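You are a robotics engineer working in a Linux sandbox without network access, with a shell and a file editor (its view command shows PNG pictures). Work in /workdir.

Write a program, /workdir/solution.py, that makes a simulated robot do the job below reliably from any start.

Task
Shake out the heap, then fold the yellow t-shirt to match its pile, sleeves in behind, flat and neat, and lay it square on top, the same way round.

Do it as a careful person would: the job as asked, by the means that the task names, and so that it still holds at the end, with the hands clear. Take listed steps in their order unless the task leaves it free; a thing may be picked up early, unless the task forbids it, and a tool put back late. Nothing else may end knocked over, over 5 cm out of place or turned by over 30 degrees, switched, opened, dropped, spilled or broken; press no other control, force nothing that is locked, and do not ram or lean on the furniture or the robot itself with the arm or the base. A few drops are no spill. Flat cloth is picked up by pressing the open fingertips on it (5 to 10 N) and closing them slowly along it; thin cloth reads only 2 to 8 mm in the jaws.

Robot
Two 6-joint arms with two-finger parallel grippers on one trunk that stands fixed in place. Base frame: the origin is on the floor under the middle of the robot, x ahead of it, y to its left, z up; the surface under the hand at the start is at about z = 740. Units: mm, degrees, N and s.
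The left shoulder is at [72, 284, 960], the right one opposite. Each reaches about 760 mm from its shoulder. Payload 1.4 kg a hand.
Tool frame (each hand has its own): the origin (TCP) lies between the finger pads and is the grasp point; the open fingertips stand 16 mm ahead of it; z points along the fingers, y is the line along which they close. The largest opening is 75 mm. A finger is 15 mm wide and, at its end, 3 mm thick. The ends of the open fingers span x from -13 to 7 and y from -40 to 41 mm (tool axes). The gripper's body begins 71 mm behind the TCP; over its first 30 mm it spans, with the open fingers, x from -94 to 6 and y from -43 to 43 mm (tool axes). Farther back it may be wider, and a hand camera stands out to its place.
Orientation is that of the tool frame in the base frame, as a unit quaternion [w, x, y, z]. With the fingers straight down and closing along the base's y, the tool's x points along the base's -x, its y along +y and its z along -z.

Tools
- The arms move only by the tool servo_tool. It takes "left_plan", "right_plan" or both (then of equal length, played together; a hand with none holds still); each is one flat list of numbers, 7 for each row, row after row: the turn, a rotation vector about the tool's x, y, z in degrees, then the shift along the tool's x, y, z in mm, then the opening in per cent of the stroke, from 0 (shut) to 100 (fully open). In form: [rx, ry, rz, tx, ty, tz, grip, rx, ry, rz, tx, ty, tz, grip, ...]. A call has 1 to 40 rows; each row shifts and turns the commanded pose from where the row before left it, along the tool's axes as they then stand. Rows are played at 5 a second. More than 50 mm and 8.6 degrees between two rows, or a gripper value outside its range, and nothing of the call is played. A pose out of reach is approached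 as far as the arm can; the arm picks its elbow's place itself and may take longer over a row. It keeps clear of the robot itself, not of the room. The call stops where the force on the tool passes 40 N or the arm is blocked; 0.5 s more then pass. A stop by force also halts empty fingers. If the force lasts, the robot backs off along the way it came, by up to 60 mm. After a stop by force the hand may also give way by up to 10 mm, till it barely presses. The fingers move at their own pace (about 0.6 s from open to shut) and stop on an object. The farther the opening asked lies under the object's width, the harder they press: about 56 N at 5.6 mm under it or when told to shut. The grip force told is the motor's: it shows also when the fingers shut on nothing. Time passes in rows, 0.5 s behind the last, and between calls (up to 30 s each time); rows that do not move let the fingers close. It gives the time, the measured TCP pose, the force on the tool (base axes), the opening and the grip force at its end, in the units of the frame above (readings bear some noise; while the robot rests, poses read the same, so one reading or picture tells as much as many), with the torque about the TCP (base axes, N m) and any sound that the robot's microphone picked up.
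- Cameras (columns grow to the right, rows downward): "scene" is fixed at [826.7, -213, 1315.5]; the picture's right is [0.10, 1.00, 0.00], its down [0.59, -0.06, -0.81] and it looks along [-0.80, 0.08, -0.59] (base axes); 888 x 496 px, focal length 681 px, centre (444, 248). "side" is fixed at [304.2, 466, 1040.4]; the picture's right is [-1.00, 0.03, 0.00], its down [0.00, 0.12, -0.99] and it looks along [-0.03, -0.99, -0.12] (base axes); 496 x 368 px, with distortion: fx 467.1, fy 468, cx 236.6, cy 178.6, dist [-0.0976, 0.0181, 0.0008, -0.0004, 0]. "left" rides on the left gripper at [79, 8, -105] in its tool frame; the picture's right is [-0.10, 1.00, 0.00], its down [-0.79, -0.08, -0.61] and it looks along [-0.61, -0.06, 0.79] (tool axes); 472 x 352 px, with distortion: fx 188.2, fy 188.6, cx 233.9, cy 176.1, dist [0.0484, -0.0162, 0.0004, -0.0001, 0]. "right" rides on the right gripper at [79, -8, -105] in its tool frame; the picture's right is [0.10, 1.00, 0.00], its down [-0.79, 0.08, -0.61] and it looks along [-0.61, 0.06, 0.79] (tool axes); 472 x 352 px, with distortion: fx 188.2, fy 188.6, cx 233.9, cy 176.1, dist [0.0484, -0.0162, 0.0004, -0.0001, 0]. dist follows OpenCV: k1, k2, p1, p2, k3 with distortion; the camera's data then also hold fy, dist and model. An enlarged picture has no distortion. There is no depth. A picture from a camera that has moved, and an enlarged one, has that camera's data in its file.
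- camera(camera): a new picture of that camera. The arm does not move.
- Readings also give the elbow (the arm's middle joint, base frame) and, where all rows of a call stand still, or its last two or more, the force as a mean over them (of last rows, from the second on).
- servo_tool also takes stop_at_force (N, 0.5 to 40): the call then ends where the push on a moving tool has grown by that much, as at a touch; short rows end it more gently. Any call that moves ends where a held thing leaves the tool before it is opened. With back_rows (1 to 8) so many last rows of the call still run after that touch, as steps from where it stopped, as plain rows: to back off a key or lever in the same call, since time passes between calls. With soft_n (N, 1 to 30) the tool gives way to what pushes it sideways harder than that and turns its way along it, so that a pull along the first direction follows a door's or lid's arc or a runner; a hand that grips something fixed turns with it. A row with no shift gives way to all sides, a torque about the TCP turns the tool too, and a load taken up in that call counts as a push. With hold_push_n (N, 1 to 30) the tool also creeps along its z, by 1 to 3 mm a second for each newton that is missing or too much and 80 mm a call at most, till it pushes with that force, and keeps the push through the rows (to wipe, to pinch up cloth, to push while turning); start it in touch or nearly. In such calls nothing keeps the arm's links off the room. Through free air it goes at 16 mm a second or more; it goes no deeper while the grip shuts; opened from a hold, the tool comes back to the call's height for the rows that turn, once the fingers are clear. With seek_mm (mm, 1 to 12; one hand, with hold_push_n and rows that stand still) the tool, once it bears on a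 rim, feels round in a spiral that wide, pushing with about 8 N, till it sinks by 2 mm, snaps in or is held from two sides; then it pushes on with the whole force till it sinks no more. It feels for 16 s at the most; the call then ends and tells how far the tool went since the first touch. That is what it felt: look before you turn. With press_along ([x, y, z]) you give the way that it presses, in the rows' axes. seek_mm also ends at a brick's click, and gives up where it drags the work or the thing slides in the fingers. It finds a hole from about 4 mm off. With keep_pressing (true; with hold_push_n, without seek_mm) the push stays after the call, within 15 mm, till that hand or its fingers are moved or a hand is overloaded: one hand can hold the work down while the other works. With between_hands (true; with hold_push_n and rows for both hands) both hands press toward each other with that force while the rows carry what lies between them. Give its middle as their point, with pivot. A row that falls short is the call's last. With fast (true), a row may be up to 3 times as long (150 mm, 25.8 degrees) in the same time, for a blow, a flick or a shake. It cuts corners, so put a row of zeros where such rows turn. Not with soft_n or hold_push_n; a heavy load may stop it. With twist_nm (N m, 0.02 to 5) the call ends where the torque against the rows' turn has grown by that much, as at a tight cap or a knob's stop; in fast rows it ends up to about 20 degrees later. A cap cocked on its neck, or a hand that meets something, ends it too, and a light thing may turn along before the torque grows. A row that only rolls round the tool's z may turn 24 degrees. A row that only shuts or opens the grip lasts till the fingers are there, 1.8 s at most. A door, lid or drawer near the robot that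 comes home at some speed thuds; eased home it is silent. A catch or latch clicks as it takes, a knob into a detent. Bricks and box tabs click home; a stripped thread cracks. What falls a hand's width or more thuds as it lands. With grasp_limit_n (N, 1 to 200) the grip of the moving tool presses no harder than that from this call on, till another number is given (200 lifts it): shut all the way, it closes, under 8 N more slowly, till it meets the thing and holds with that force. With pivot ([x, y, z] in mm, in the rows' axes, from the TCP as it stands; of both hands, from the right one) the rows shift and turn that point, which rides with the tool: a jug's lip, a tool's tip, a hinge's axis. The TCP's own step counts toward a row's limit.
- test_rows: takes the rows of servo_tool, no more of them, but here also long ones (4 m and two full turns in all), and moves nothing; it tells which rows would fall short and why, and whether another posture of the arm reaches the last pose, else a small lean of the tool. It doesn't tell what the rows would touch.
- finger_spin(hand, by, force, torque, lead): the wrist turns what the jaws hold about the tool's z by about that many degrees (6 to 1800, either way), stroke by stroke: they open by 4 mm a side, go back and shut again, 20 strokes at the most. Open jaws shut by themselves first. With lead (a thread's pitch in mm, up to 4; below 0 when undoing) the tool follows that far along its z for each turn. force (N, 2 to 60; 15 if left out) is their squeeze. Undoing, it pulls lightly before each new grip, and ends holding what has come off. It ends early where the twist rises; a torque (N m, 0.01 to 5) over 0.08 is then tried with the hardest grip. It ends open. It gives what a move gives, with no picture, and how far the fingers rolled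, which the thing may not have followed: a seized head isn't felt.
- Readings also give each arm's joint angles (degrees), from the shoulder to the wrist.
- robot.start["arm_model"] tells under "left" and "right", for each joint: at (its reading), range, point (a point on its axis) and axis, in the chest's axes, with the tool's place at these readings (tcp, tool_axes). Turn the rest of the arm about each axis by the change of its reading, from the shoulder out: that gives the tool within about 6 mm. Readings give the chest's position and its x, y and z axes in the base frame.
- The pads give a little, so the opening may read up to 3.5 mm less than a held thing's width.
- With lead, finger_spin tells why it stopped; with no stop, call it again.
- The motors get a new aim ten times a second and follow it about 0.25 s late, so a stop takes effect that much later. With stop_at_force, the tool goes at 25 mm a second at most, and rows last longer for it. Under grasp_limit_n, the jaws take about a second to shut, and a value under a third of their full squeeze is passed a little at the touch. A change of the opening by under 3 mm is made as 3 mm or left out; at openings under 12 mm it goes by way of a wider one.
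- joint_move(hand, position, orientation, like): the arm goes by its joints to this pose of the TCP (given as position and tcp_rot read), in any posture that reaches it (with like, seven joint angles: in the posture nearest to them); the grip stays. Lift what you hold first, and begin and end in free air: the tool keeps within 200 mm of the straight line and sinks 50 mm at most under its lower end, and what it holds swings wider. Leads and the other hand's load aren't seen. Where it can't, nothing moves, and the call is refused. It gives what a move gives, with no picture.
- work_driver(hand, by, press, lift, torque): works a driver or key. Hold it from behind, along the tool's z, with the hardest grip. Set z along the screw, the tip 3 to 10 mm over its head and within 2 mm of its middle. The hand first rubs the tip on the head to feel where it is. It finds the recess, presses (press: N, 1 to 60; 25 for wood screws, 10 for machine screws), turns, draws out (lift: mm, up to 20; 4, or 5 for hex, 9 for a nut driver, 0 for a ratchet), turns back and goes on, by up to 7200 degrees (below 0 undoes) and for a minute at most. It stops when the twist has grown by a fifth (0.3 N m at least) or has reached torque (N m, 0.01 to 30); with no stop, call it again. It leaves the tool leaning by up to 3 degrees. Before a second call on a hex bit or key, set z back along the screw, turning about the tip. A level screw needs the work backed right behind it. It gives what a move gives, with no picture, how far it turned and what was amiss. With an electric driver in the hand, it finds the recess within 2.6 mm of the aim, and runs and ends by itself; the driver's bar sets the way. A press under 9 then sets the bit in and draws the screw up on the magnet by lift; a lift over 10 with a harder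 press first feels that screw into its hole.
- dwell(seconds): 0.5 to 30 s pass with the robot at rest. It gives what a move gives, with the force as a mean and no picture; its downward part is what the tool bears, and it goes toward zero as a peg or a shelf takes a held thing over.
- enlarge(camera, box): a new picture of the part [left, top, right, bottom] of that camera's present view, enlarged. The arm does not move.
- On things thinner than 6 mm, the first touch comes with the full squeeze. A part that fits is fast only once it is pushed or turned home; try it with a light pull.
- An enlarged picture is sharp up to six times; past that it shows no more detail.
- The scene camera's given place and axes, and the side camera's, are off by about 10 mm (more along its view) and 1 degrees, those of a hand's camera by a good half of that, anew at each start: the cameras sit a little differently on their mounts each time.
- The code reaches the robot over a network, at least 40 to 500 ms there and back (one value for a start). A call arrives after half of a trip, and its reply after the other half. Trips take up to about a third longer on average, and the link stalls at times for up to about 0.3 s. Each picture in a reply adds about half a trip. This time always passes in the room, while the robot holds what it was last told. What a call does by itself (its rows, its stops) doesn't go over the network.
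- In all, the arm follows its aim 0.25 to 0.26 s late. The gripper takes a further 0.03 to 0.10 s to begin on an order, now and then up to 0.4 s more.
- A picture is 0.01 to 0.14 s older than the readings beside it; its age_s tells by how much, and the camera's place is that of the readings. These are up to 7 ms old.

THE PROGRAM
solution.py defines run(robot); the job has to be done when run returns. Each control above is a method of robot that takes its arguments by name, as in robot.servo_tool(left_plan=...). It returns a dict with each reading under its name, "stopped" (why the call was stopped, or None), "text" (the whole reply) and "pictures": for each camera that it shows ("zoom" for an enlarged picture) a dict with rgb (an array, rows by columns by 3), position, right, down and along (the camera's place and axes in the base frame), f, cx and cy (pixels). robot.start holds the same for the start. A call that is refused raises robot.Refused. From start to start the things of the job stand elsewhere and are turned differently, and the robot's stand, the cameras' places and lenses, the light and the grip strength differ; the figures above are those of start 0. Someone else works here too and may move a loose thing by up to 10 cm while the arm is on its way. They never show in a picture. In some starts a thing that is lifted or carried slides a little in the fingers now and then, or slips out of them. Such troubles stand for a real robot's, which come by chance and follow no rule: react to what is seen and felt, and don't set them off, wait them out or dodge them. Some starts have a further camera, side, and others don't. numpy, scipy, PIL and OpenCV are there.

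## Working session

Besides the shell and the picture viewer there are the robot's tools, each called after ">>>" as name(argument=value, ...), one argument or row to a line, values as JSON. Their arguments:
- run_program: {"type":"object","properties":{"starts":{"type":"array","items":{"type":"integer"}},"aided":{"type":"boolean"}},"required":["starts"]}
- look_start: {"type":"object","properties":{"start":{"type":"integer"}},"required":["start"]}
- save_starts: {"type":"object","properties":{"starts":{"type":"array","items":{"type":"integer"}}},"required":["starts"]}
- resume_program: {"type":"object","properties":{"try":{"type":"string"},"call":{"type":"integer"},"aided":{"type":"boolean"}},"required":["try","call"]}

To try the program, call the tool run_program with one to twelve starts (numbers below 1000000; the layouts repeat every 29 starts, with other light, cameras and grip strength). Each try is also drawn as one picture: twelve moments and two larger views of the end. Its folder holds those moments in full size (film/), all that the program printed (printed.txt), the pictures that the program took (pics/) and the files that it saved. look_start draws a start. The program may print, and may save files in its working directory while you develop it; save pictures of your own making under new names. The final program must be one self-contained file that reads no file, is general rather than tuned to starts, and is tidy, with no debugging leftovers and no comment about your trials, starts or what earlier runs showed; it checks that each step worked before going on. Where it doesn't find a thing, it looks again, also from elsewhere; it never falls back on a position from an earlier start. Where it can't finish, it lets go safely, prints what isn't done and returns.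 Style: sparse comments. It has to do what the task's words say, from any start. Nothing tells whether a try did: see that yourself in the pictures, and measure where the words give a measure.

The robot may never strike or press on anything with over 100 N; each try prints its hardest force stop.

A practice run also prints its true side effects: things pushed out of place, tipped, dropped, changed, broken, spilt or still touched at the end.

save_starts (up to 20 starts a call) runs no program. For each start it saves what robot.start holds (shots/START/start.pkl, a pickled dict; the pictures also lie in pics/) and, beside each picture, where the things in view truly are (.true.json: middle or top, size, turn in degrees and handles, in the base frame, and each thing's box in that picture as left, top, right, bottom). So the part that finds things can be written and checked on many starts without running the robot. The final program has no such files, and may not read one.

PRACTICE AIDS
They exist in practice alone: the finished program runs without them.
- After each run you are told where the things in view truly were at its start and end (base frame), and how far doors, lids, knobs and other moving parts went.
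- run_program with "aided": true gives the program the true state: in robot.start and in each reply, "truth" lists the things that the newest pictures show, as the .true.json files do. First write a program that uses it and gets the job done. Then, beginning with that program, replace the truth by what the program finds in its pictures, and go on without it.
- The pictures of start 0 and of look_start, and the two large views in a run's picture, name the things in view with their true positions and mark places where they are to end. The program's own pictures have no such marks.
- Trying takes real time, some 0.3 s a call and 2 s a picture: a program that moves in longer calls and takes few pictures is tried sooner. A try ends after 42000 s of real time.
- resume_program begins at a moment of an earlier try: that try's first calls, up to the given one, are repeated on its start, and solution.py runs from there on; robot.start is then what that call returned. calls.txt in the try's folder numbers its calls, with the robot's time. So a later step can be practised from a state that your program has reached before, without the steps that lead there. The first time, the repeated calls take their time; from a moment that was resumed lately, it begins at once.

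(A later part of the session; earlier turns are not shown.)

View /workdir/v/starts0.jpg

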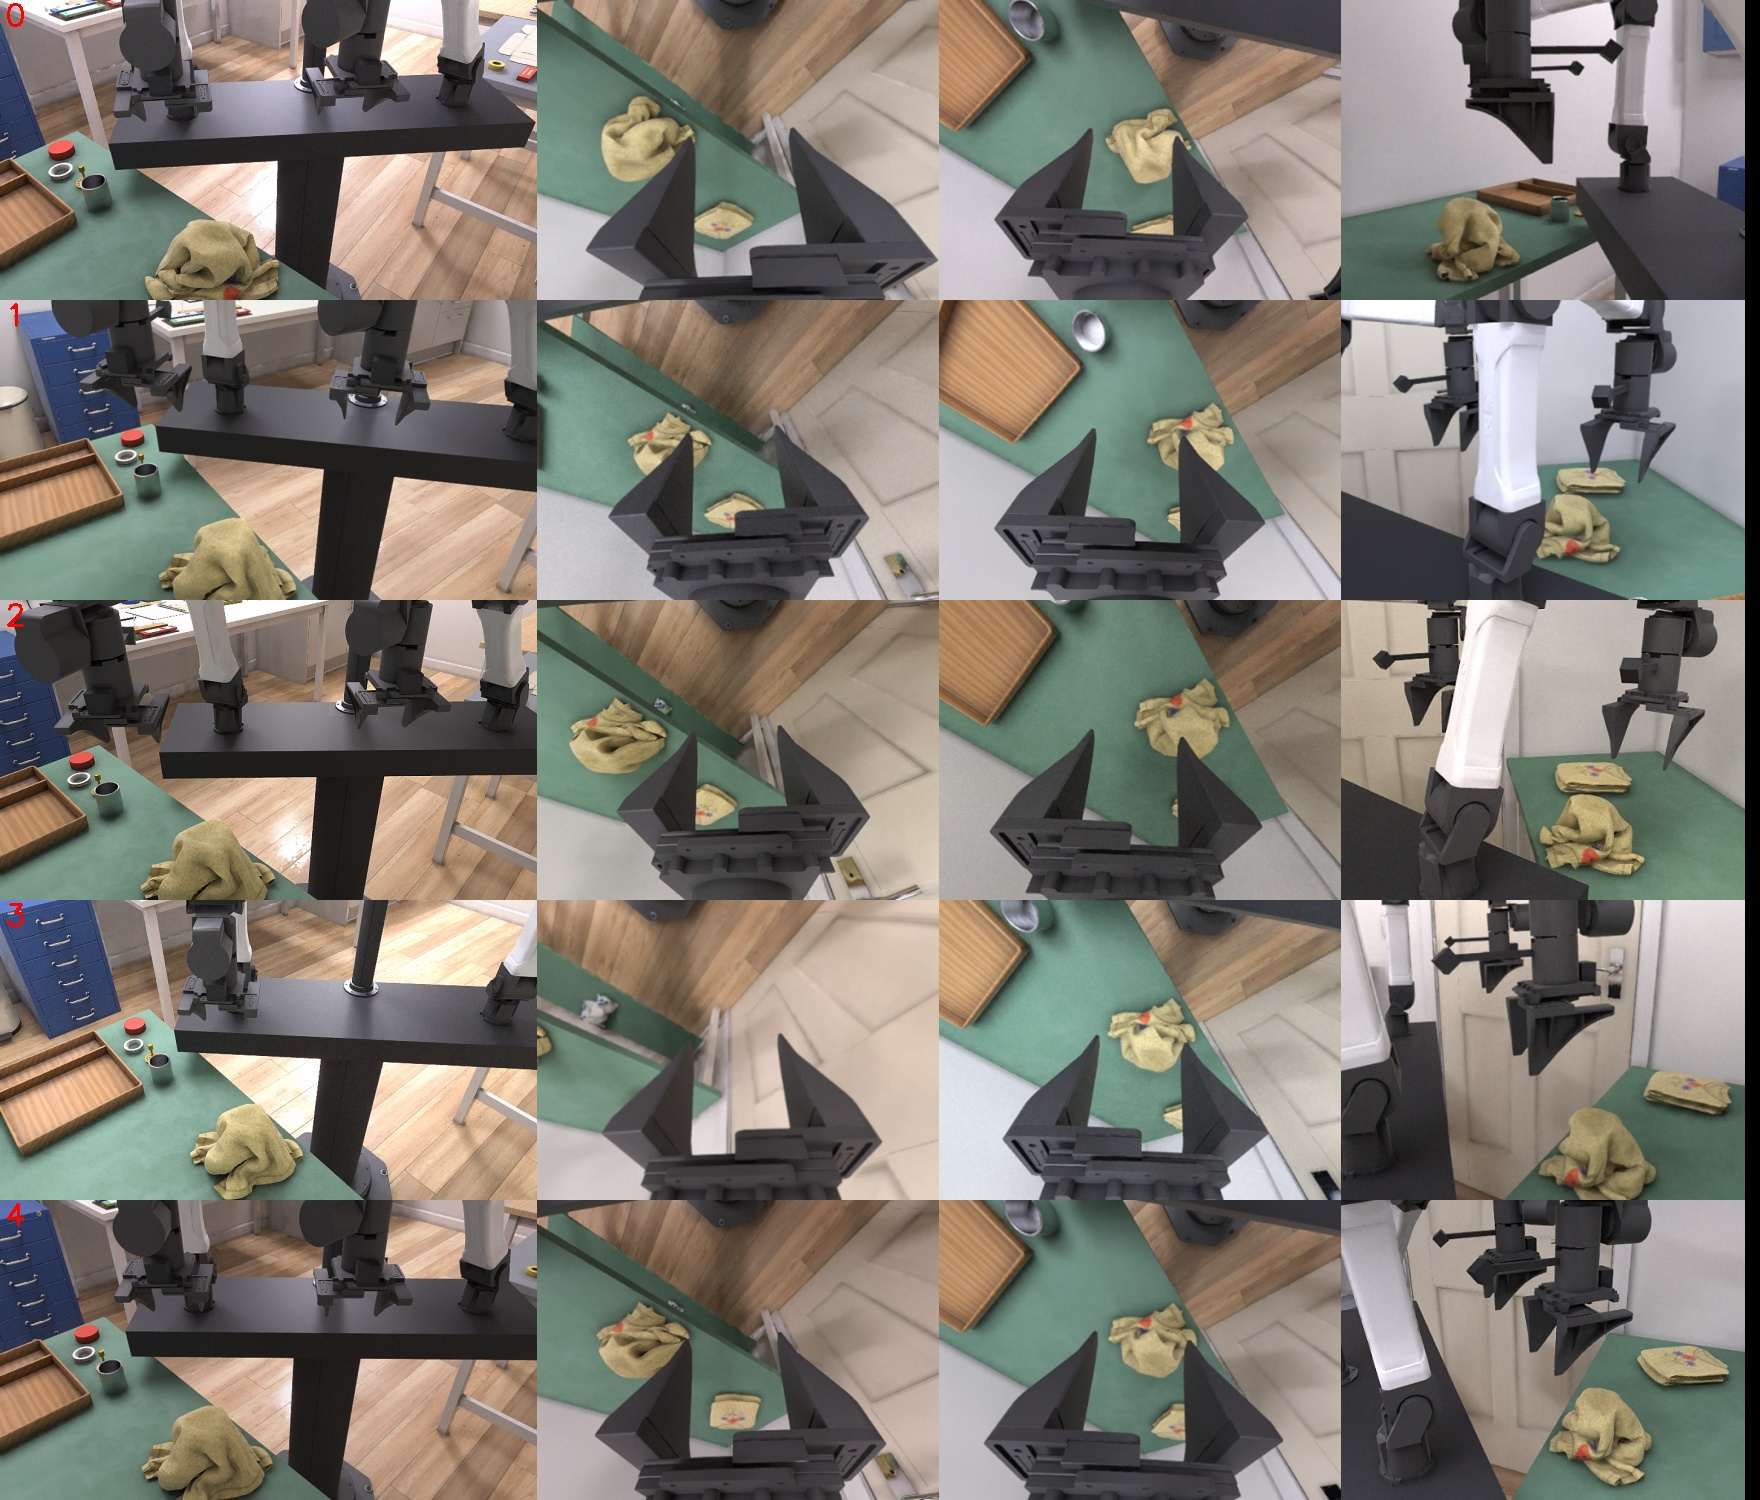

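View /workdir/v/starts5.jpg

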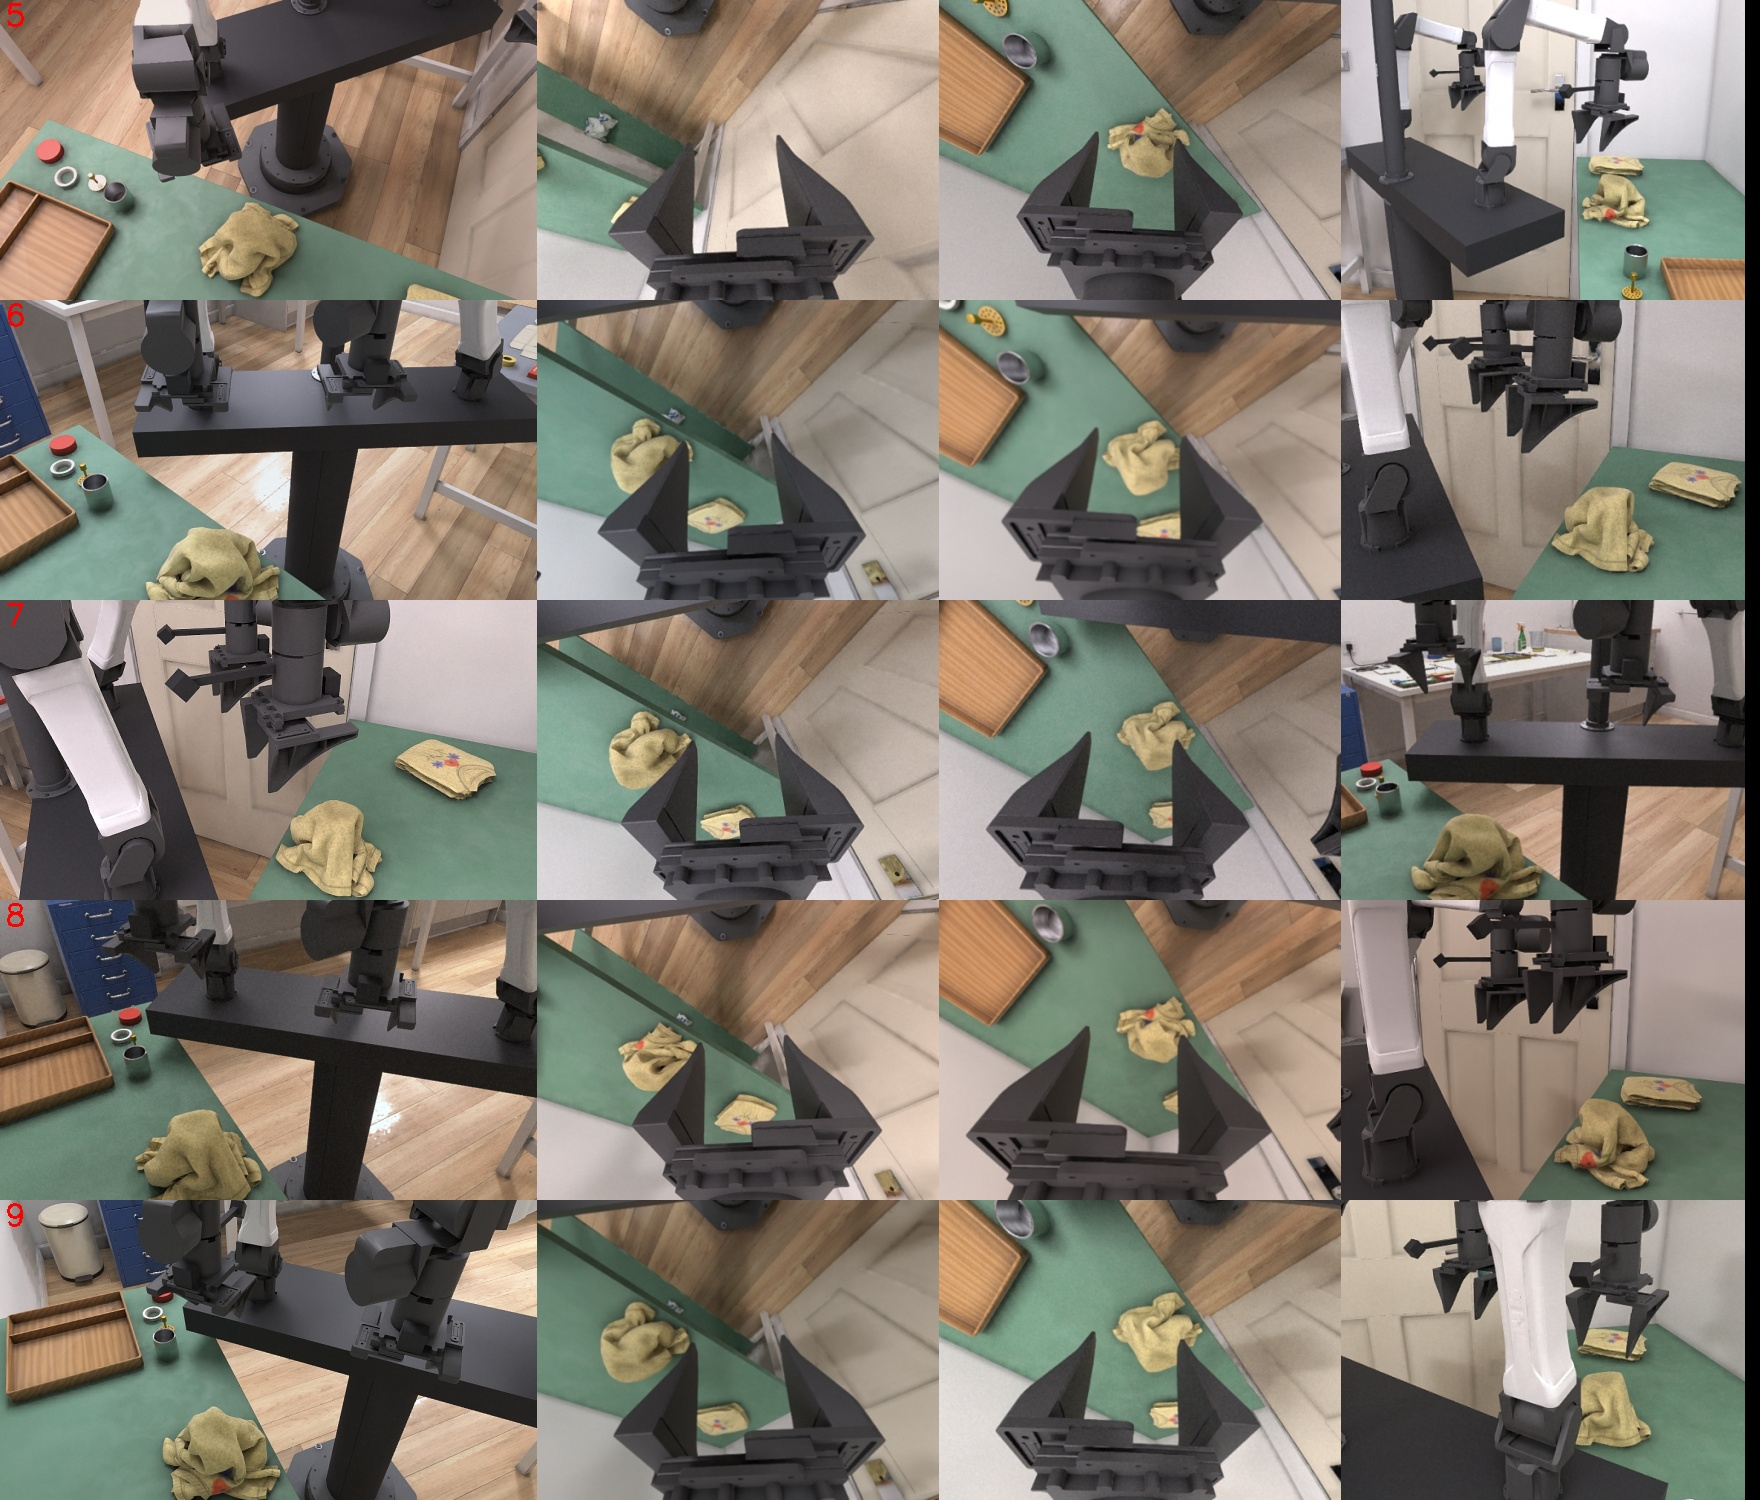

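View /workdir/v/starts20.jpg

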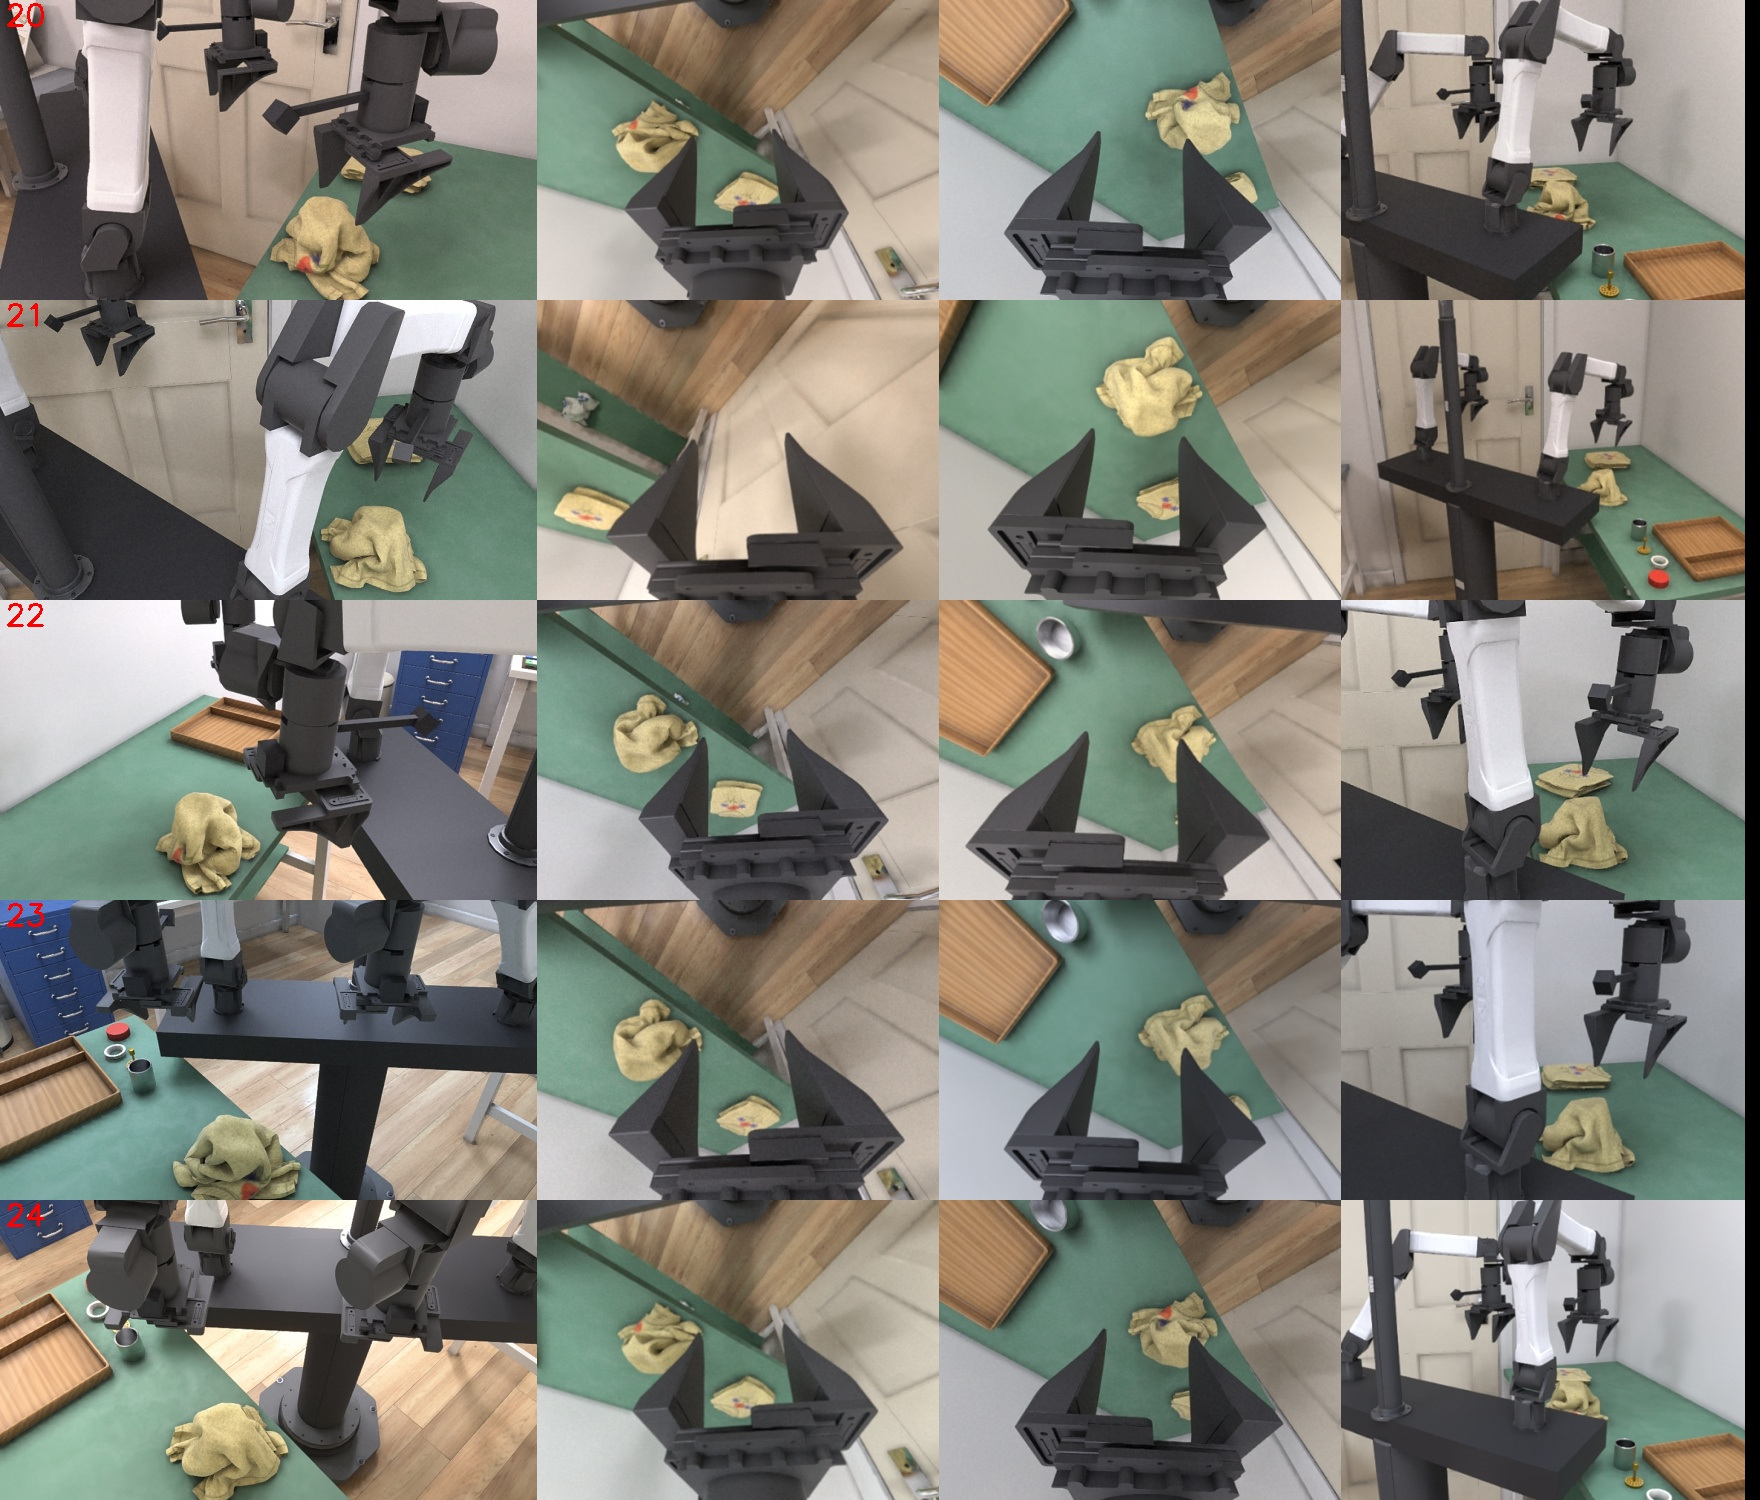

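```bash
cd /workdir; python3 -c "
import pickle, json, glob, numpy as np, cv2
np.set_printoptions(precision=1,suppress=True,linewidth=200)
from scipy.spatial.transform import Rotation as R
for s in range(29):
    d=pickle.load(open(f'shots/{s}/start.pkl','rb'))
    t=json.load(open(f'shots/{s}/pics/000_right.true.json'))['things']
    x=[a for a in t if 'shirt' in a['name']][0]
    c=np.array(x['centre'])
    out=[]
    for h in ['left','right']:
        q=d[h+'_tcp_rot']; Rm=R.from_quat([q[1],q[2],q[3],q[0]]).as_matrix()
        p=d['pictures'][h]
        out.append((Rm.T@(p['position']-np.array(d[h+'_position'])), Rm.T@p['along']*100, p['f'],p['dist'][:2]*100))
    print(s,c,(np.array(x['own_corners'])-c)[:,:2].ravel(),(np.array(x['neck'])-c), *out[0],*out[1][:2])
"
```

```text
0 [ 401. -243.  773.] [ -75.   54.  -36.  -20.    9. -103.   31.   90.] [ 87. -31. -28.] [  78.5    7.5 -104.7] [-60.8  -5.9  79.1] 188.2 [ 4.8 -1.6] [  79.5   -7.2 -105.4] [-60.8   6.   79.2]
1 [ 434. -209.  773.] [ 75. -55.  35.  19. -10. 102. -32. -91.] [-88.  31. -28.] [  78.7    7.8 -105. ] [-60.9  -5.9  79. ] 188.2 [ 4.8 -1.6] [  79.5   -7.5 -105.2] [-61.    6.2  79. ]
2 [ 398. -315.  773.] [ 75. -55.  36.  19.  -9. 102. -31. -91.] [-87.  30. -28.] [  78.7    7.4 -104.8] [-61.  -6.  79.] 188.2 [ 4.8 -1.6] [  79.5   -7.7 -105.3] [-60.9   6.2  79.1]
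3 [ 398. -245.  773.] [ 75. -54.  36.  20.  -9. 103. -31. -90.] [-87.  31. -28.] [  78.5    7.2 -104.8] [-61.   -6.1  79. ] 188.2 [ 4.8 -1.6] [  79.5   -7.3 -105.2] [-61.    5.8  79.1]
4 [ 398. -245.  773.] [ 75. -54.  36.  20.  -9. 103. -31. -90.] [-87.  31. -28.] [  78.6    7.3 -105. ] [-60.9  -5.9  79.1] 188.2 [ 4.8 -1.6] [  79.5   -7.1 -105.3] [-60.9   6.1  79. ]
5 [ 434. -351.  773.] [ 75. -54.  35.  20. -10. 103. -32. -90.] [-88.  31. -28.] [  78.6    7.6 -105. ] [-60.8  -6.1  79.1] 188.2 [ 4.8 -1.6] [  78.5   -6.6 -104. ] [-60.9   5.9  79.1]
6 [ 436. -279.  773.] [ -75.   55.  -36.  -19.    9. -102.   32.   91.] [ 88. -30. -28.] [  78.5    7.5 -105. ] [-60.9  -6.   79.1] 188.2 [ 4.8 -1.6] [  79.    -7.5 -105.4] [-60.9   6.2  79.1]
7 [ 401. -243.  773.] [ -75.   54.  -36.  -20.    9. -103.   31.   90.] [ 87. -31. -28.] [  78.8    7.4 -104.9] [-60.9  -5.8  79.1] 188.2 [ 4.8 -1.6] [  79.3   -7.4 -105.2] [-61.   6.  79.]
8 [ 434. -209.  773.] [ 75. -55.  35.  19. -10. 102. -32. -91.] [-88.  31. -28.] [  78.8    7.3 -104.8] [-61.1  -6.   78.9] 188.2 [ 4.8 -1.6] [  79.7   -7.1 -105.4] [-61.    5.8  79. ]
9 [ 401. -243.  773.] [ -75.   54.  -36.  -20.    9. -103.   31.   90.] [ 87. -31. -28.] [  78.6    7.6 -104.9] [-60.9  -6.   79.1] 188.2 [ 4.8 -1.6] [  79.5   -7.3 -105.5] [-60.9   5.9  79.1]
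10 [ 401. -314.  773.] [ -75.   54.  -36.  -19.    9. -102.   31.   91.] [ 87. -31. -28.] [  78.4    7.5 -104.7] [-60.9  -6.   79.1] 188.2 [ 4.8 -1.6] [  79.4   -7.  -105.3] [-60.8   6.   79.2]
11 [ 401. -243.  773.] [ -75.   54.  -36.  -20.    9. -103.   31.   90.] [ 87. -31. -28.] [  78.8    7.5 -104.8] [-60.9  -6.1  79.1] 188.2 [ 4.8 -1.6] [  79.4   -7.1 -105.3] [-60.9   5.9  79.1]
12 [ 398. -245.  773.] [ 75. -54.  36.  20.  -9. 103. -31. -90.] [-87.  31. -28.] [  78.7    7.5 -105. ] [-61.1  -6.   79. ] 188.2 [ 4.8 -1.6] [  79.3   -7.3 -105.3] [-61.1   6.1  78.9]
13 [ 398. -245.  773.] [ 75. -54.  36.  20.  -9. 103. -31. -90.] [-87.  31. -28.] [  78.6    7.6 -104.9] [-60.7  -5.9  79.2] 188.2 [ 4.8 -1.6] [  79.3   -7.6 -105.4] [-60.8   6.2  79.1]
14 [ 401. -243.  773.] [ -75.   54.  -36.  -20.    9. -103.   31.   90.] [ 87. -31. -28.] [  78.5    7.5 -104.8] [-60.9  -6.   79.1] 188.2 [ 4.8 -1.6] [  79.7   -7.1 -105.3] [-61.    5.8  79. ]
15 [ 401. -243.  773.] [ -75.   54.  -36.  -20.    9. -103.   31.   90.] [ 87. -31. -28.] [  78.7    7.3 -104.8] [-61.   -5.9  79. ] 188.2 [ 4.8 -1.6] [  79.5   -7.1 -105.4] [-61.   6.  79.]
16 [ 436. -279.  773.] [ -75.   55.  -36.  -19.    9. -102.   32.   91.] [ 88. -30. -28.] [  78.6    7.5 -105.3] [-60.8  -5.9  79.2] 188.2 [ 4.8 -1.6] [  79.4   -7.4 -105.5] [-60.8   5.8  79.2]
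17 [ 398. -245.  773.] [ 75. -54.  36.  20.  -9. 103. -31. -90.] [-87.  31. -28.] [  78.5    7.4 -105.1] [-60.9  -5.9  79.1] 188.2 [ 4.8 -1.6] [  79.2   -7.5 -105.7] [-60.9   6.1  79.1]
18 [ 401. -243.  773.] [ -75.   54.  -36.  -20.    9. -103.   31.   90.] [ 87. -31. -28.] [  78.9    7.1 -104.8] [-61.   -5.7  79.1] 188.2 [ 4.8 -1.6] [  79.1   -7.1 -105.6] [-60.8   5.9  79.2]
19 [ 365. -349.  773.] [ -75.   54.  -35.  -20.   10. -103.   32.   90.] [ 88. -31. -28.] [  78.6    7.4 -104.9] [-61.1  -6.   79. ] 188.2 [ 4.8 -1.6] [  79.3   -7.2 -105.3] [-61.1   6.   78.9]
20 [ 398. -245.  773.] [ 75. -54.  36.  20.  -9. 103. -31. -90.] [-87.  31. -28.] [  76.7    7.5 -102.4] [-60.8  -5.9  79.1] 188.2 [ 4.8 -1.6] [  79.7   -7.5 -105.4] [-60.9   6.1  79.1]
21 [ 365. -349.  773.] [ -75.   54.  -35.  -20.   10. -103.   32.   90.] [ 88. -31. -28.] [  78.7    7.8 -104.9] [-60.9  -6.   79.1] 188.2 [ 4.8 -1.6] [  79.3   -7.4 -105.1] [-60.8   6.   79.2]
22 [ 401. -243.  773.] [ -75.   54.  -36.  -20.    9. -103.   31.   90.] [ 87. -31. -28.] [  78.8    7.3 -105.1] [-61.  -6.  79.] 188.2 [ 4.8 -1.6] [  79.6   -7.4 -105.4] [-61.    5.8  79.1]
23 [ 401. -243.  773.] [ -75.   54.  -36.  -20.    9. -103.   31.   90.] [ 87. -31. -28.] [  78.7    7.4 -104.8] [-61.  -6.  79.] 188.2 [ 4.8 -1.6] [  79.3   -7.3 -105.5] [-60.9   6.   79.1]
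24 [ 398. -245.  773.] [ 75. -54.  36.  20.  -9. 103. -31. -90.] [-87.  31. -28.] [  78.6    7.3 -105.1] [-60.9  -5.8  79.1] 188.2 [ 4.8 -1.6] [  79.8   -7.  -105.7] [-60.9   6.1  79.1]
25 [ 401. -243.  773.] [ -75.   54.  -36.  -20.    9. -103.   31.   90.] [ 87. -31. -28.] [  78.6    7.3 -105.1] [-61.   -5.9  79.1] 188.2 [ 4.8 -1.6] [  79.2   -7.6 -105.1] [-61.    6.2  79. ]
26 [ 436. -279.  773.] [ -75.   55.  -36.  -19.    9. -102.   32.   91.] [ 88. -30. -28.] [  78.6    7.5 -105. ] [-61.  -6.  79.] 188.2 [ 4.8 -1.6] [  79.4   -7.2 -105.3] [-61.   6.  79.]
27 [ 436. -279.  773.] [ -75.   55.  -36.  -19.    9. -102.   32.   91.] [ 88. -30. -28.] [  78.4    7.5 -104.9] [-60.9  -5.9  79.1] 188.2 [ 4.8 -1.6] [  79.5   -7.2 -105.5] [-60.9   6.1  79.1]
28 [ 434. -209.  773.] [ 75. -55.  35.  19. -10. 102. -32. -91.] [-88.  31. -28.] [  78.6    6.9 -104.9] [-60.9  -5.6  79.1] 188.2 [ 4.8 -1.6] [  79.4   -7.3 -105.3] [-60.9   6.2  79.1]
```

```bash
mkdir -p /workdir/dev && cd /workdir/dev && cat > kin.py <<'EOF'
import numpy as np, pickle
from scipy.spatial.transform import Rotation as Rot
np.set_printoptions(precision=2,suppress=True,linewidth=200)
d=pickle.load(open('/workdir/shots/0/start.pkl','rb'))
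def fk_all(m,q):
    T=np.eye(4); out=[]
    for a,p,ax,qq in zip(m['at'],m['point'],m['axis'],q):
        ax=np.array(ax); p=np.array(p)
        out.append(((T[:3,:3]@p+T[:3,3]),T[:3,:3]@ax))
        if np.linalg.norm(ax)<.5: continue
        R=Rot.from_rotvec(ax/np.linalg.norm(ax)*np.radians(qq-a)).as_matrix()
        A=np.eye(4);A[:3,:3]=R;A[:3,3]=p-R@p
        T=T@A
    return out,T[:3,:3]@np.array(m['tcp'])+T[:3,3],T[:3,:3]@np.array(m['tool_axes']).T
if __name__=='__main__':
  for h in ['left','right']:
    m=d['arm_model'][h]
    for q in ([0,0,0,90,90,90,0],[0,0,0,90,0,90,0],[0,0,0,90,90,80,0],[0,0,0,90,90,90,10],[10,90,0,2,0,90,0]):
        o,p,R=fk_all(m,q)
        print(h,q);
        for a in o: print('   ',*a)
        print(p);print(R)
EOF
python3 kin.py | head -130
```

```text
left [0, 0, 0, 90, 90, 90, 0]
    [ 60.  300.  -40.9] [ 0.  0. -1.]
    [ 80.01 299.96   0.  ] [0. 1. 0.]
    [ 80.01 299.96   0.  ] [0. 0. 0.]
    [ 79.99 299.95 263.98] [0. 1. 0.]
    [325.02 299.98 324.01] [ 0.  1. -0.]
    [364.53 300.02 250.03] [ 1. -0.  0.]
    [325.04 299.98 214.71] [-0.  0.  1.]
[281.01 299.97  83.65]
[[-1.  0.  0.]
 [ 0.  1. -0.]
 [-0. -0. -1.]]
left [0, 0, 0, 90, 0, 90, 0]
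    [ 60.  300.  -40.9] [ 0.  0. -1.]
    [ 80.01 299.96   0.  ] [0. 1. 0.]
    [ 80.01 299.96   0.  ] [0. 0. 0.]
    [ 79.99 299.95 263.98] [0. 1. 0.]
    [325.02 299.98 324.01] [ 0.  1. -0.]
    [399.01 300.02 363.52] [-0.  0.  1.]
    [434.32 299.97 324.03] [-1.  0. -0.]
[565.39 299.95 280.  ]
[[ 0.  0.  1.]
 [ 0.  1. -0.]
 [-1.  0.  0.]]
left [0, 0, 0, 90, 90, 80, 0]
    [ 60.  300.  -40.9] [ 0.  0. -1.]
    [ 80.01 299.96   0.  ] [0. 1. 0.]
    [ 80.01 299.96   0.  ] [0. 0. 0.]
    [ 79.99 299.95 263.98] [0. 1. 0.]
    [325.02 299.98 324.01] [ 0.  1. -0.]
    [364.53 300.02 250.03] [ 1. -0.  0.]
    [325.04 293.85 215.25] [-0.    0.17  0.98]
[281.01 271.08  86.18]
[[-1.    0.    0.  ]
 [ 0.    0.98 -0.17]
 [-0.   -0.17 -0.98]]
left [0, 0, 0, 90, 90, 90, 10]
    [ 60.  300.  -40.9] [ 0.  0. -1.]
    [ 80.01 299.96   0.  ] [0. 1. 0.]
    [ 80.01 299.96   0.  ] [0. 0. 0.]
    [ 79.99 299.95 263.98] [0. 1. 0.]
    [325.02 299.98 324.01] [ 0.  1. -0.]
    [364.53 300.02 250.03] [ 1. -0.  0.]
    [325.04 299.98 214.71] [-0.  0.  1.]
[281.68 292.32  83.65]
[[-0.98 -0.17  0.  ]
 [-0.17  0.98 -0.  ]
 [-0.   -0.   -1.  ]]
left [10, 90, 0, 2, 0, 90, 0]
    [ 60.  300.  -40.9] [ 0.  0. -1.]
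    [ 79.69 296.48   0.  ] [0.17 0.98 0.  ]
    [ 79.69 296.48   0.  ] [0. 0. 0.]
    [339.66 250.62   0.02] [0.17 0.98 0.  ]
    [582.9  207.76  51.46] [0.17 0.98 0.  ]
    [657.08 194.72  88.36] [ 0.03 -0.01  1.  ]
    [690.47 188.78  47.66] [-0.98  0.17  0.03]
[817.95 166.29  -0.91]
[[-0.03  0.17  0.98]
 [ 0.01  0.98 -0.17]
 [-1.    0.   -0.03]]
right [0, 0, 0, 90, 90, 90, 0]
    [  60.  -300.   -40.9] [0. 0. 1.]
    [  80.01 -300.02    0.  ] [-0.  1.  0.]
    [  80.01 -300.02    0.  ] [0. 0. 0.]
    [  80.06 -299.94  264.01] [-0.  1.  0.]
    [ 325.01 -299.95  323.99] [-0.  1.  0.]
    [ 364.48 -299.99  249.98] [-1. -0.  0.]
    [ 325.01 -299.95  214.68] [-0.  0. -1.]
[ 281.   -299.99   83.61]
[[-1. -0. -0.]
 [-0.  1.  0.]
 [ 0. -0. -1.]]
right [0, 0, 0, 90, 0, 90, 0]
    [  60.  -300.   -40.9] [0. 0. 1.]
    [  80.01 -300.02    0.  ] [-0.  1.  0.]
    [  80.01 -300.02    0.  ] [0. 0. 0.]
    [  80.06 -299.94  264.01] [-0.  1.  0.]
    [ 325.01 -299.95  323.99] [-0.  1.  0.]
    [ 399.01 -299.99  363.45] [-0. -0. -1.]
    [ 434.32 -299.94  323.98] [ 1.  0. -0.]
[ 565.38 -299.97  279.97]
[[-0. -0.  1.]
 [-0.  1.  0.]
 [-1. -0. -0.]]
right [0, 0, 0, 90, 90, 80, 0]
    [  60.  -300.   -40.9] [0. 0. 1.]
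    [  80.01 -300.02    0.  ] [-0.  1.  0.]
    [  80.01 -300.02    0.  ] [0. 0. 0.]
    [  80.06 -299.94  264.01] [-0.  1.  0.]
    [ 325.01 -299.95  323.99] [-0.  1.  0.]
    [ 364.48 -299.99  249.98] [-1. -0.  0.]
    [ 325.01 -293.82  215.22] [-0.    0.17 -0.98]
[ 280.99 -271.09   86.14]
[[-1.   -0.   -0.  ]
 [-0.    0.98  0.17]
 [ 0.    0.17 -0.98]]
right [0, 0, 0, 90, 90, 90, 10]
    [  60.  -300.   -40.9] [0. 0. 1.]
    [  80.01 -300.02    0.  ] [-0.  1.  0.]
    [  80.01 -300.02    0.  ] [0. 0. 0.]
    [  80.06 -299.94  264.01] [-0.  1.  0.]
    [ 325.01 -299.95  323.99] [-0.  1.  0.]
    [ 364.48 -299.99  249.98] [-1. -0.  0.]
    [ 325.01 -299.95  214.68] [-0.  0. -1.]
[ 281.66 -292.35   83.61]
[[-0.98  0.17 -0.  ]
 [ 0.17  0.98  0.  ]
 [ 0.   -0.   -1.  ]]
right [10, 90, 0, 2, 0, 90, 0]
    [  60.  -300.   -40.9] [0. 0. 1.]
    [  79.71 -296.54    0.  ] [-0.17  0.98  0.  ]
    [  79.71 -296.54    0.  ] [0. 0. 0.]
    [ 339.69 -250.6    -0.05] [-0.17  0.98 -0.  ]
    [ 582.84 -207.74   51.33] [-0.17  0.98 -0.  ]
    [ 657.03 -194.69   88.19] [-0.03 -0.01 -1.  ]
    [ 690.42 -188.76   47.52] [ 0.98  0.17 -0.03]
[ 817.91 -166.31   -1.04]
[[-0.03 -0.17  0.98]
 [-0.01  0.98  0.17]
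 [-1.   -0.   -0.03]]
```

```bash
cd /workdir/dev && cat > lib0.py <<'EOF'
import pickle
import numpy as np
import cv2
from scipy.spatial.transform import Rotation as Rot

np.set_printoptions(precision=1, suppress=True, linewidth=200)
HANDS = ("left", "right")
BASE = {"left": np.array([60.0, 300.0, 960.0]), "right": np.array([60.0, -300.0, 960.0])}
UP = np.array([0.0, 0.0, 1.0])


def unit(v):
    v = np.asarray(v, float)
    return v / (np.linalg.norm(v) + 1e-12)


def rot(axis, deg):
    return Rot.from_rotvec(unit(axis) * np.radians(deg)).as_matrix()


DOWN = np.diag([-1.0, 1.0, -1.0])


def aim(heading, lean=0.0, roll=0.0):
    return rot(UP, heading) @ rot([0, 1, 0], -lean) @ DOWN @ rot(UP, roll)


def joints(hand, p, R):
    w = p - R @ [44.0, 0.0, 166.4] - BASE[hand]
    b = np.arctan2(w[1], w[0])
    Rb = rot(UP, np.degrees(b))
    z = Rb.T @ R[:, 2]
    yaw = np.arcsin(np.clip(z[1], -1, 1))
    pitch = np.arctan2(z[0], z[2]) % (2 * np.pi)
    r = np.hypot(w[0], w[1]) - 20 - 74 * np.sin(pitch)
    h = w[2] - 74 * np.cos(pitch)
    d = np.hypot(r, h)
    c = np.clip((d * d - 264 ** 2 - 252.2 ** 2) / (2 * 264 * 252.2), -1, 1)
    bend = np.arccos(c)
    s = np.arctan2(r, h) - np.arctan2(252.2 * np.sin(bend), 264 + 252.2 * np.cos(bend))
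    e = bend + np.radians(13.76)
    x0 = np.array([np.cos(pitch), 0, -np.sin(pitch)])
    x = Rb.T @ R[:, 0]
    roll = np.arctan2(np.cross(x0, x) @ z, x0 @ x)
    return np.degrees([b, s, e, pitch - s - e, yaw, roll]), d


def pose_of(reply, hand):
    w, x, y, z = reply[hand + "_tcp_rot"]
    return np.array(reply[hand + "_position"], float), Rot.from_quat([x, y, z, w]).as_matrix()


class Rig:
    def __init__(self, robot):
        self.robot = robot
        self.last = robot.start
        self.cmd = {h: pose_of(robot.start, h) for h in HANDS}
        self.grip = {h: min(100.0, robot.start[h + "_opening"] / 0.75) for h in HANDS}
        self.log = []

    def note(self, tag, r):
        self.log.append((tag, r))
        pickle.dump((tag, {k: v for k, v in r.items()}, dict(self.cmd)), open("rec_%03d.pkl" % len(self.log), "wb"))

    def pose(self, hand):
        return pose_of(self.last, hand)

    def show(self, tag, hands=HANDS):
        for h in hands:
            p, R = self.pose(h)
            print("%-10s t=%.1f %-5s p" % (tag, self.last["time"], h), p, "err", p - self.cmd[h][0],
                  np.degrees(Rot.from_matrix(R @ self.cmd[h][1].T).as_rotvec()), "F", self.last[h + "_ft_force"],
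                  "open", self.last[h + "_opening"], "q", self.last[h + "_joint angles"], self.last["stopped"])

    def move(self, step=40.0, turn=8.0, tail=0, **goals):
        opts = {k: goals.pop(k) for k in list(goals) if k not in HANDS}
        legs = max(len(g) for g in goals.values())
        rows = {h: [] for h in goals}
        for i in range(legs):
            n = 1
            for h, g in goals.items():
                p, R, _ = g[min(i, len(g) - 1)]
                p0, R0 = self.cmd[h]
                n = max(n, int(np.ceil(np.linalg.norm(p - p0) / step)),
                        int(np.ceil(np.degrees(Rot.from_matrix(R0.T @ R).magnitude()) / turn)))
            for h, g in goals.items():
                p, R, grip = g[min(i, len(g) - 1)]
                p0, R0 = self.cmd[h]
                rv = Rot.from_matrix(R0.T @ R).as_rotvec() / n
                g0 = self.grip[h]
                grip = g0 if grip is None else grip
                for k in range(n):
                    Rk = R0 @ Rot.from_rotvec(rv * k).as_matrix()
                    rows[h].append([*np.degrees(rv), *(Rk.T @ (p - p0) / n), g0 + (grip - g0) * (k + 1) / n])
                self.cmd[h] = (np.array(p, float), R)
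                self.grip[h] = grip
        for h in rows:
            rows[h] += [[0] * 6 + [self.grip[h]]] * tail
        total = len(next(iter(rows.values())))
        for a in range(0, total, 40):
            self.last = self.robot.servo_tool(**{h + "_plan": [float(v) for r in rows[h][a:a + 40] for v in r] for h in rows}, **opts)
            if self.last["stopped"]:
                break
        return self.last
EOF
cat > e1.py <<'EOF'

def run(robot):
    import time
    g = Rig(robot)
    t0 = time.time()
    for i in range(3):
        r = g.move(right=[(*g.cmd["right"], 100)])
        g.show("still", ["right"])
    print(r["text"], list(r), list(r.get("pictures", {})))
    for name, p, R in [("a", [430, -270, 1050], aim(0, 0)), ("b", [560, -200, 1050], aim(12, 20)), ("c", [520, -400, 1050], aim(-12, 10)), ("d", [380, -450, 1050], aim(-25, 0))]:
        p = np.array(p, float)
        print(joints("right", p, R))
        g.move(right=[(p, R, 100)])
        g.show(name)
        g.note(name, robot.camera(camera="right"))
        print("real", time.time() - t0)
    r = robot.enlarge(camera="right", box=[100, 50, 372, 252])
    print(r["text"], {k: (v if k != "rgb" else v.shape) for k, v in r["pictures"]["zoom"].items()})
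    g.note("z", r)
    p, R = np.array([520, -30, 1080.0]), aim(-35, 30)
    print(joints("left", p, R))
    g.move(left=[(p, R, 100)])
    g.show("l")
    g.note("l", robot.camera(camera="left"))
    g.note("s", robot.camera(camera="scene"))
    print("real", time.time() - t0)
EOF
cat lib0.py e1.py > ../solution.py; python3 -c "
from lib0 import *
d=pickle.load(open('/workdir/shots/0/start.pkl','rb'))
for h in HANDS: print(joints(h,*pose_of(d,h)), d[h+'_joint angles'])
"
```

```text
(array([-51.6,  32.5,  61.6,  85.7,  -0.5, -51.4]), np.float64(471.9456838747919)) [51.6, 32.4, 0.0, 61.7, 85.6, 89.5, 51.4]
(array([  1.4,  -5.7, 109.3,  75.9,   0.3,   1.2]), np.float64(347.1597926814187)) [1.5, -5.7, 0.0, 109.3, 75.9, 89.7, 1.3]
```

>>> run_program(
  starts=[0],
  aided=true,
)

```text
start 0: the program ran to its end; ended at 12 s after 15 calls; force stops 0; side effects: none; picture: runs/004_start0/film.png
truly, at the start (base frame, mm): yellow t-shirt middle [401.0, -243.0, 773.0], its own corners (two of the hem, then the upper outer ends) [[326.0, -189.0, 750.0], [365.0, -263.0, 741.0], [410.0, -346.0, 745.0], [432.0, -153.0, 741.0]], the middle of its top edge [488.0, -274.0, 745.0], 21% lying open; steel pot middle [198.0, -467.0, 768.0], turned 135.0 degrees; brass sieve middle [136.0, -508.0, 764.0], turned 135.0 degrees; splash ring middle [98.0, -567.0, 747.0], turned 135.0 degrees; washer lid middle [19.0, -589.0, 750.0], turned 135.0 degrees; wooden caddy middle [251.0, -675.0, 756.0], turned -135.0 degrees
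truly, at the end (base frame, mm): yellow t-shirt middle [401.0, -243.0, 773.0], its own corners (two of the hem, then the upper outer ends) [[326.0, -189.0, 750.0], [365.0, -263.0, 741.0], [410.0, -346.0, 745.0], [432.0, -153.0, 741.0]], the middle of its top edge [488.0, -274.0, 745.0], 21% lying open; steel pot middle [198.0, -467.0, 768.0], turned 135.0 degrees; brass sieve middle [136.0, -508.0, 764.0], turned 135.0 degrees; wooden caddy middle [251.0, -675.0, 756.0], turned -135.0 degrees; splash ring middle [98.0, -567.0, 747.0], turned 135.0 degrees; washer lid middle [19.0, -589.0, 750.0], turned 135.0 degrees
n about the tool's z of", 'chest position', 'chest axes', 'truth', 'pictures'] []
(array([  4.1,  46.3,  21.5, 112.2,   0. ,   4.1]), np.float64(515.0308133168628))
a          t=4.0 left  p [270.5 -22.9 985.2] err [0.1 0.  0.1] [0. 0. 0.] F [0.2, -0.6, -0.2] open 75.0 q [51.6, 32.4, 0.0, 61.7, 85.6, 89.5, 51.4] None
a          t=4.0 right p [ 374.9 -280.1 1021.2] err [-55.1 -10.1 -28.8] [ 0.3 -2.5  0.3] F [-0.9, 0.5, -0.4] open 75.0 q [3.0, 18.2, 0.0, 73.7, 85.7, 89.7, 2.8] None
real 2.9246773719787598
(array([11.3, 53.6, 13.8, 92.6,  0.2, -0.7]), np.float64(557.81414675044))
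b          t=5.7 left  p [270.4 -22.9 985.2] err [0.  0.  0.1] [0. 0. 0.] F [-0.4, 0.0, 0.1] open 75.0 q [51.6, 32.4, 0.0, 61.7, 85.6, 89.5, 51.4] None
b          t=5.7 right p [ 496.8 -207.3 1025.6] err [-63.2  -7.3 -24.4] [ 0.4 -0.5 -0.5] F [-3.1, -0.7, -0.6] open 75.0 q [11.9, 33.8, 0.0, 49.9, 75.8, 89.8, 0.4] None
real 4.431857585906982
(array([-12.3,  53.5,  13.8, 102.7,   0. ,  -0.3]), np.float64(562.5108995471203))
c          t=7.9 left  p [270.6 -22.9 985.2] err [0.2 0.  0.1] [0. 0. 0.] F [0.1, 0.0, 0.8] open 75.0 q [51.5, 32.4, 0.0, 61.7, 85.6, 89.5, 51.4] None
c          t=7.9 right p [ 477.1 -400.9 1029.9] err [-42.9  -0.9 -20.1] [-1.3 -5.7  1. ] F [1.8, -0.2, 0.7] open 75.0 q [-13.6, 35.7, 0.0, 45.0, 83.5, 89.4, -2.5] None
real 6.074459552764893
(array([-25.1,  35.5,  41.1, 103.5,   0. ,  -0.1]), np.float64(501.60130965125796))
d          t=9.6 left  p [270.3 -23.  985.1] err [-0.1 -0.1  0. ] [0. 0. 0.] F [-0.3, 0.5, -0.6] open 75.0 q [51.6, 32.4, 0.0, 61.7, 85.6, 89.5, 51.4] None
d          t=9.6 right p [ 324.6 -451.2 1020. ] err [-55.4  -1.2 -30. ] [-0.3 -1.2  0.9] F [-0.6, 0.1, 0.3] open 75.0 q [-29.2, 16.7, 0.0, 76.0, 86.1, 89.6, -5.1] None
real 7.433070182800293
1.76 times; it has an f, cx and cy of its own {'position': array([ 246.8, -425.1, 1123.7]), 'right': array([0.3, 0.9, 0. ]), 'down': array([ 0.7, -0.2,  0.6]), 'along': array([ 0.6, -0.2, -0.8]), 'f': 331.9, 'cx': 232.3, 'cy': 218.2, 'age_s': 0.048, 'rgb': (351, 472, 3)}
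(array([-35.7,  53. ,  13.8,  83.3,   0.4,  -0.6]), np.float64(581.3489556216374))
l          t=11.1 left  p [ 322.3  -24.  1004.4] err [-197.7    6.   -75.6] [ 5.9 22.9 26.6] F [-0.5, 0.5, -0.3] open 75.0 q [48.0, 37.5, 0.0, 48.2, 87.4, 92.3, 40.6] None
l          t=11.1 right p [ 324.4 -451.  1020. ] err [-55.6  -1.  -30. ] [-0.4 -1.2  0.9] F [0.8, 0.1, 0.7] open 75.0 q [-29.2, 16.7, 0.0, 76.0, 86.1, 89.6, -5.1] None
real 9.579760789871216
```

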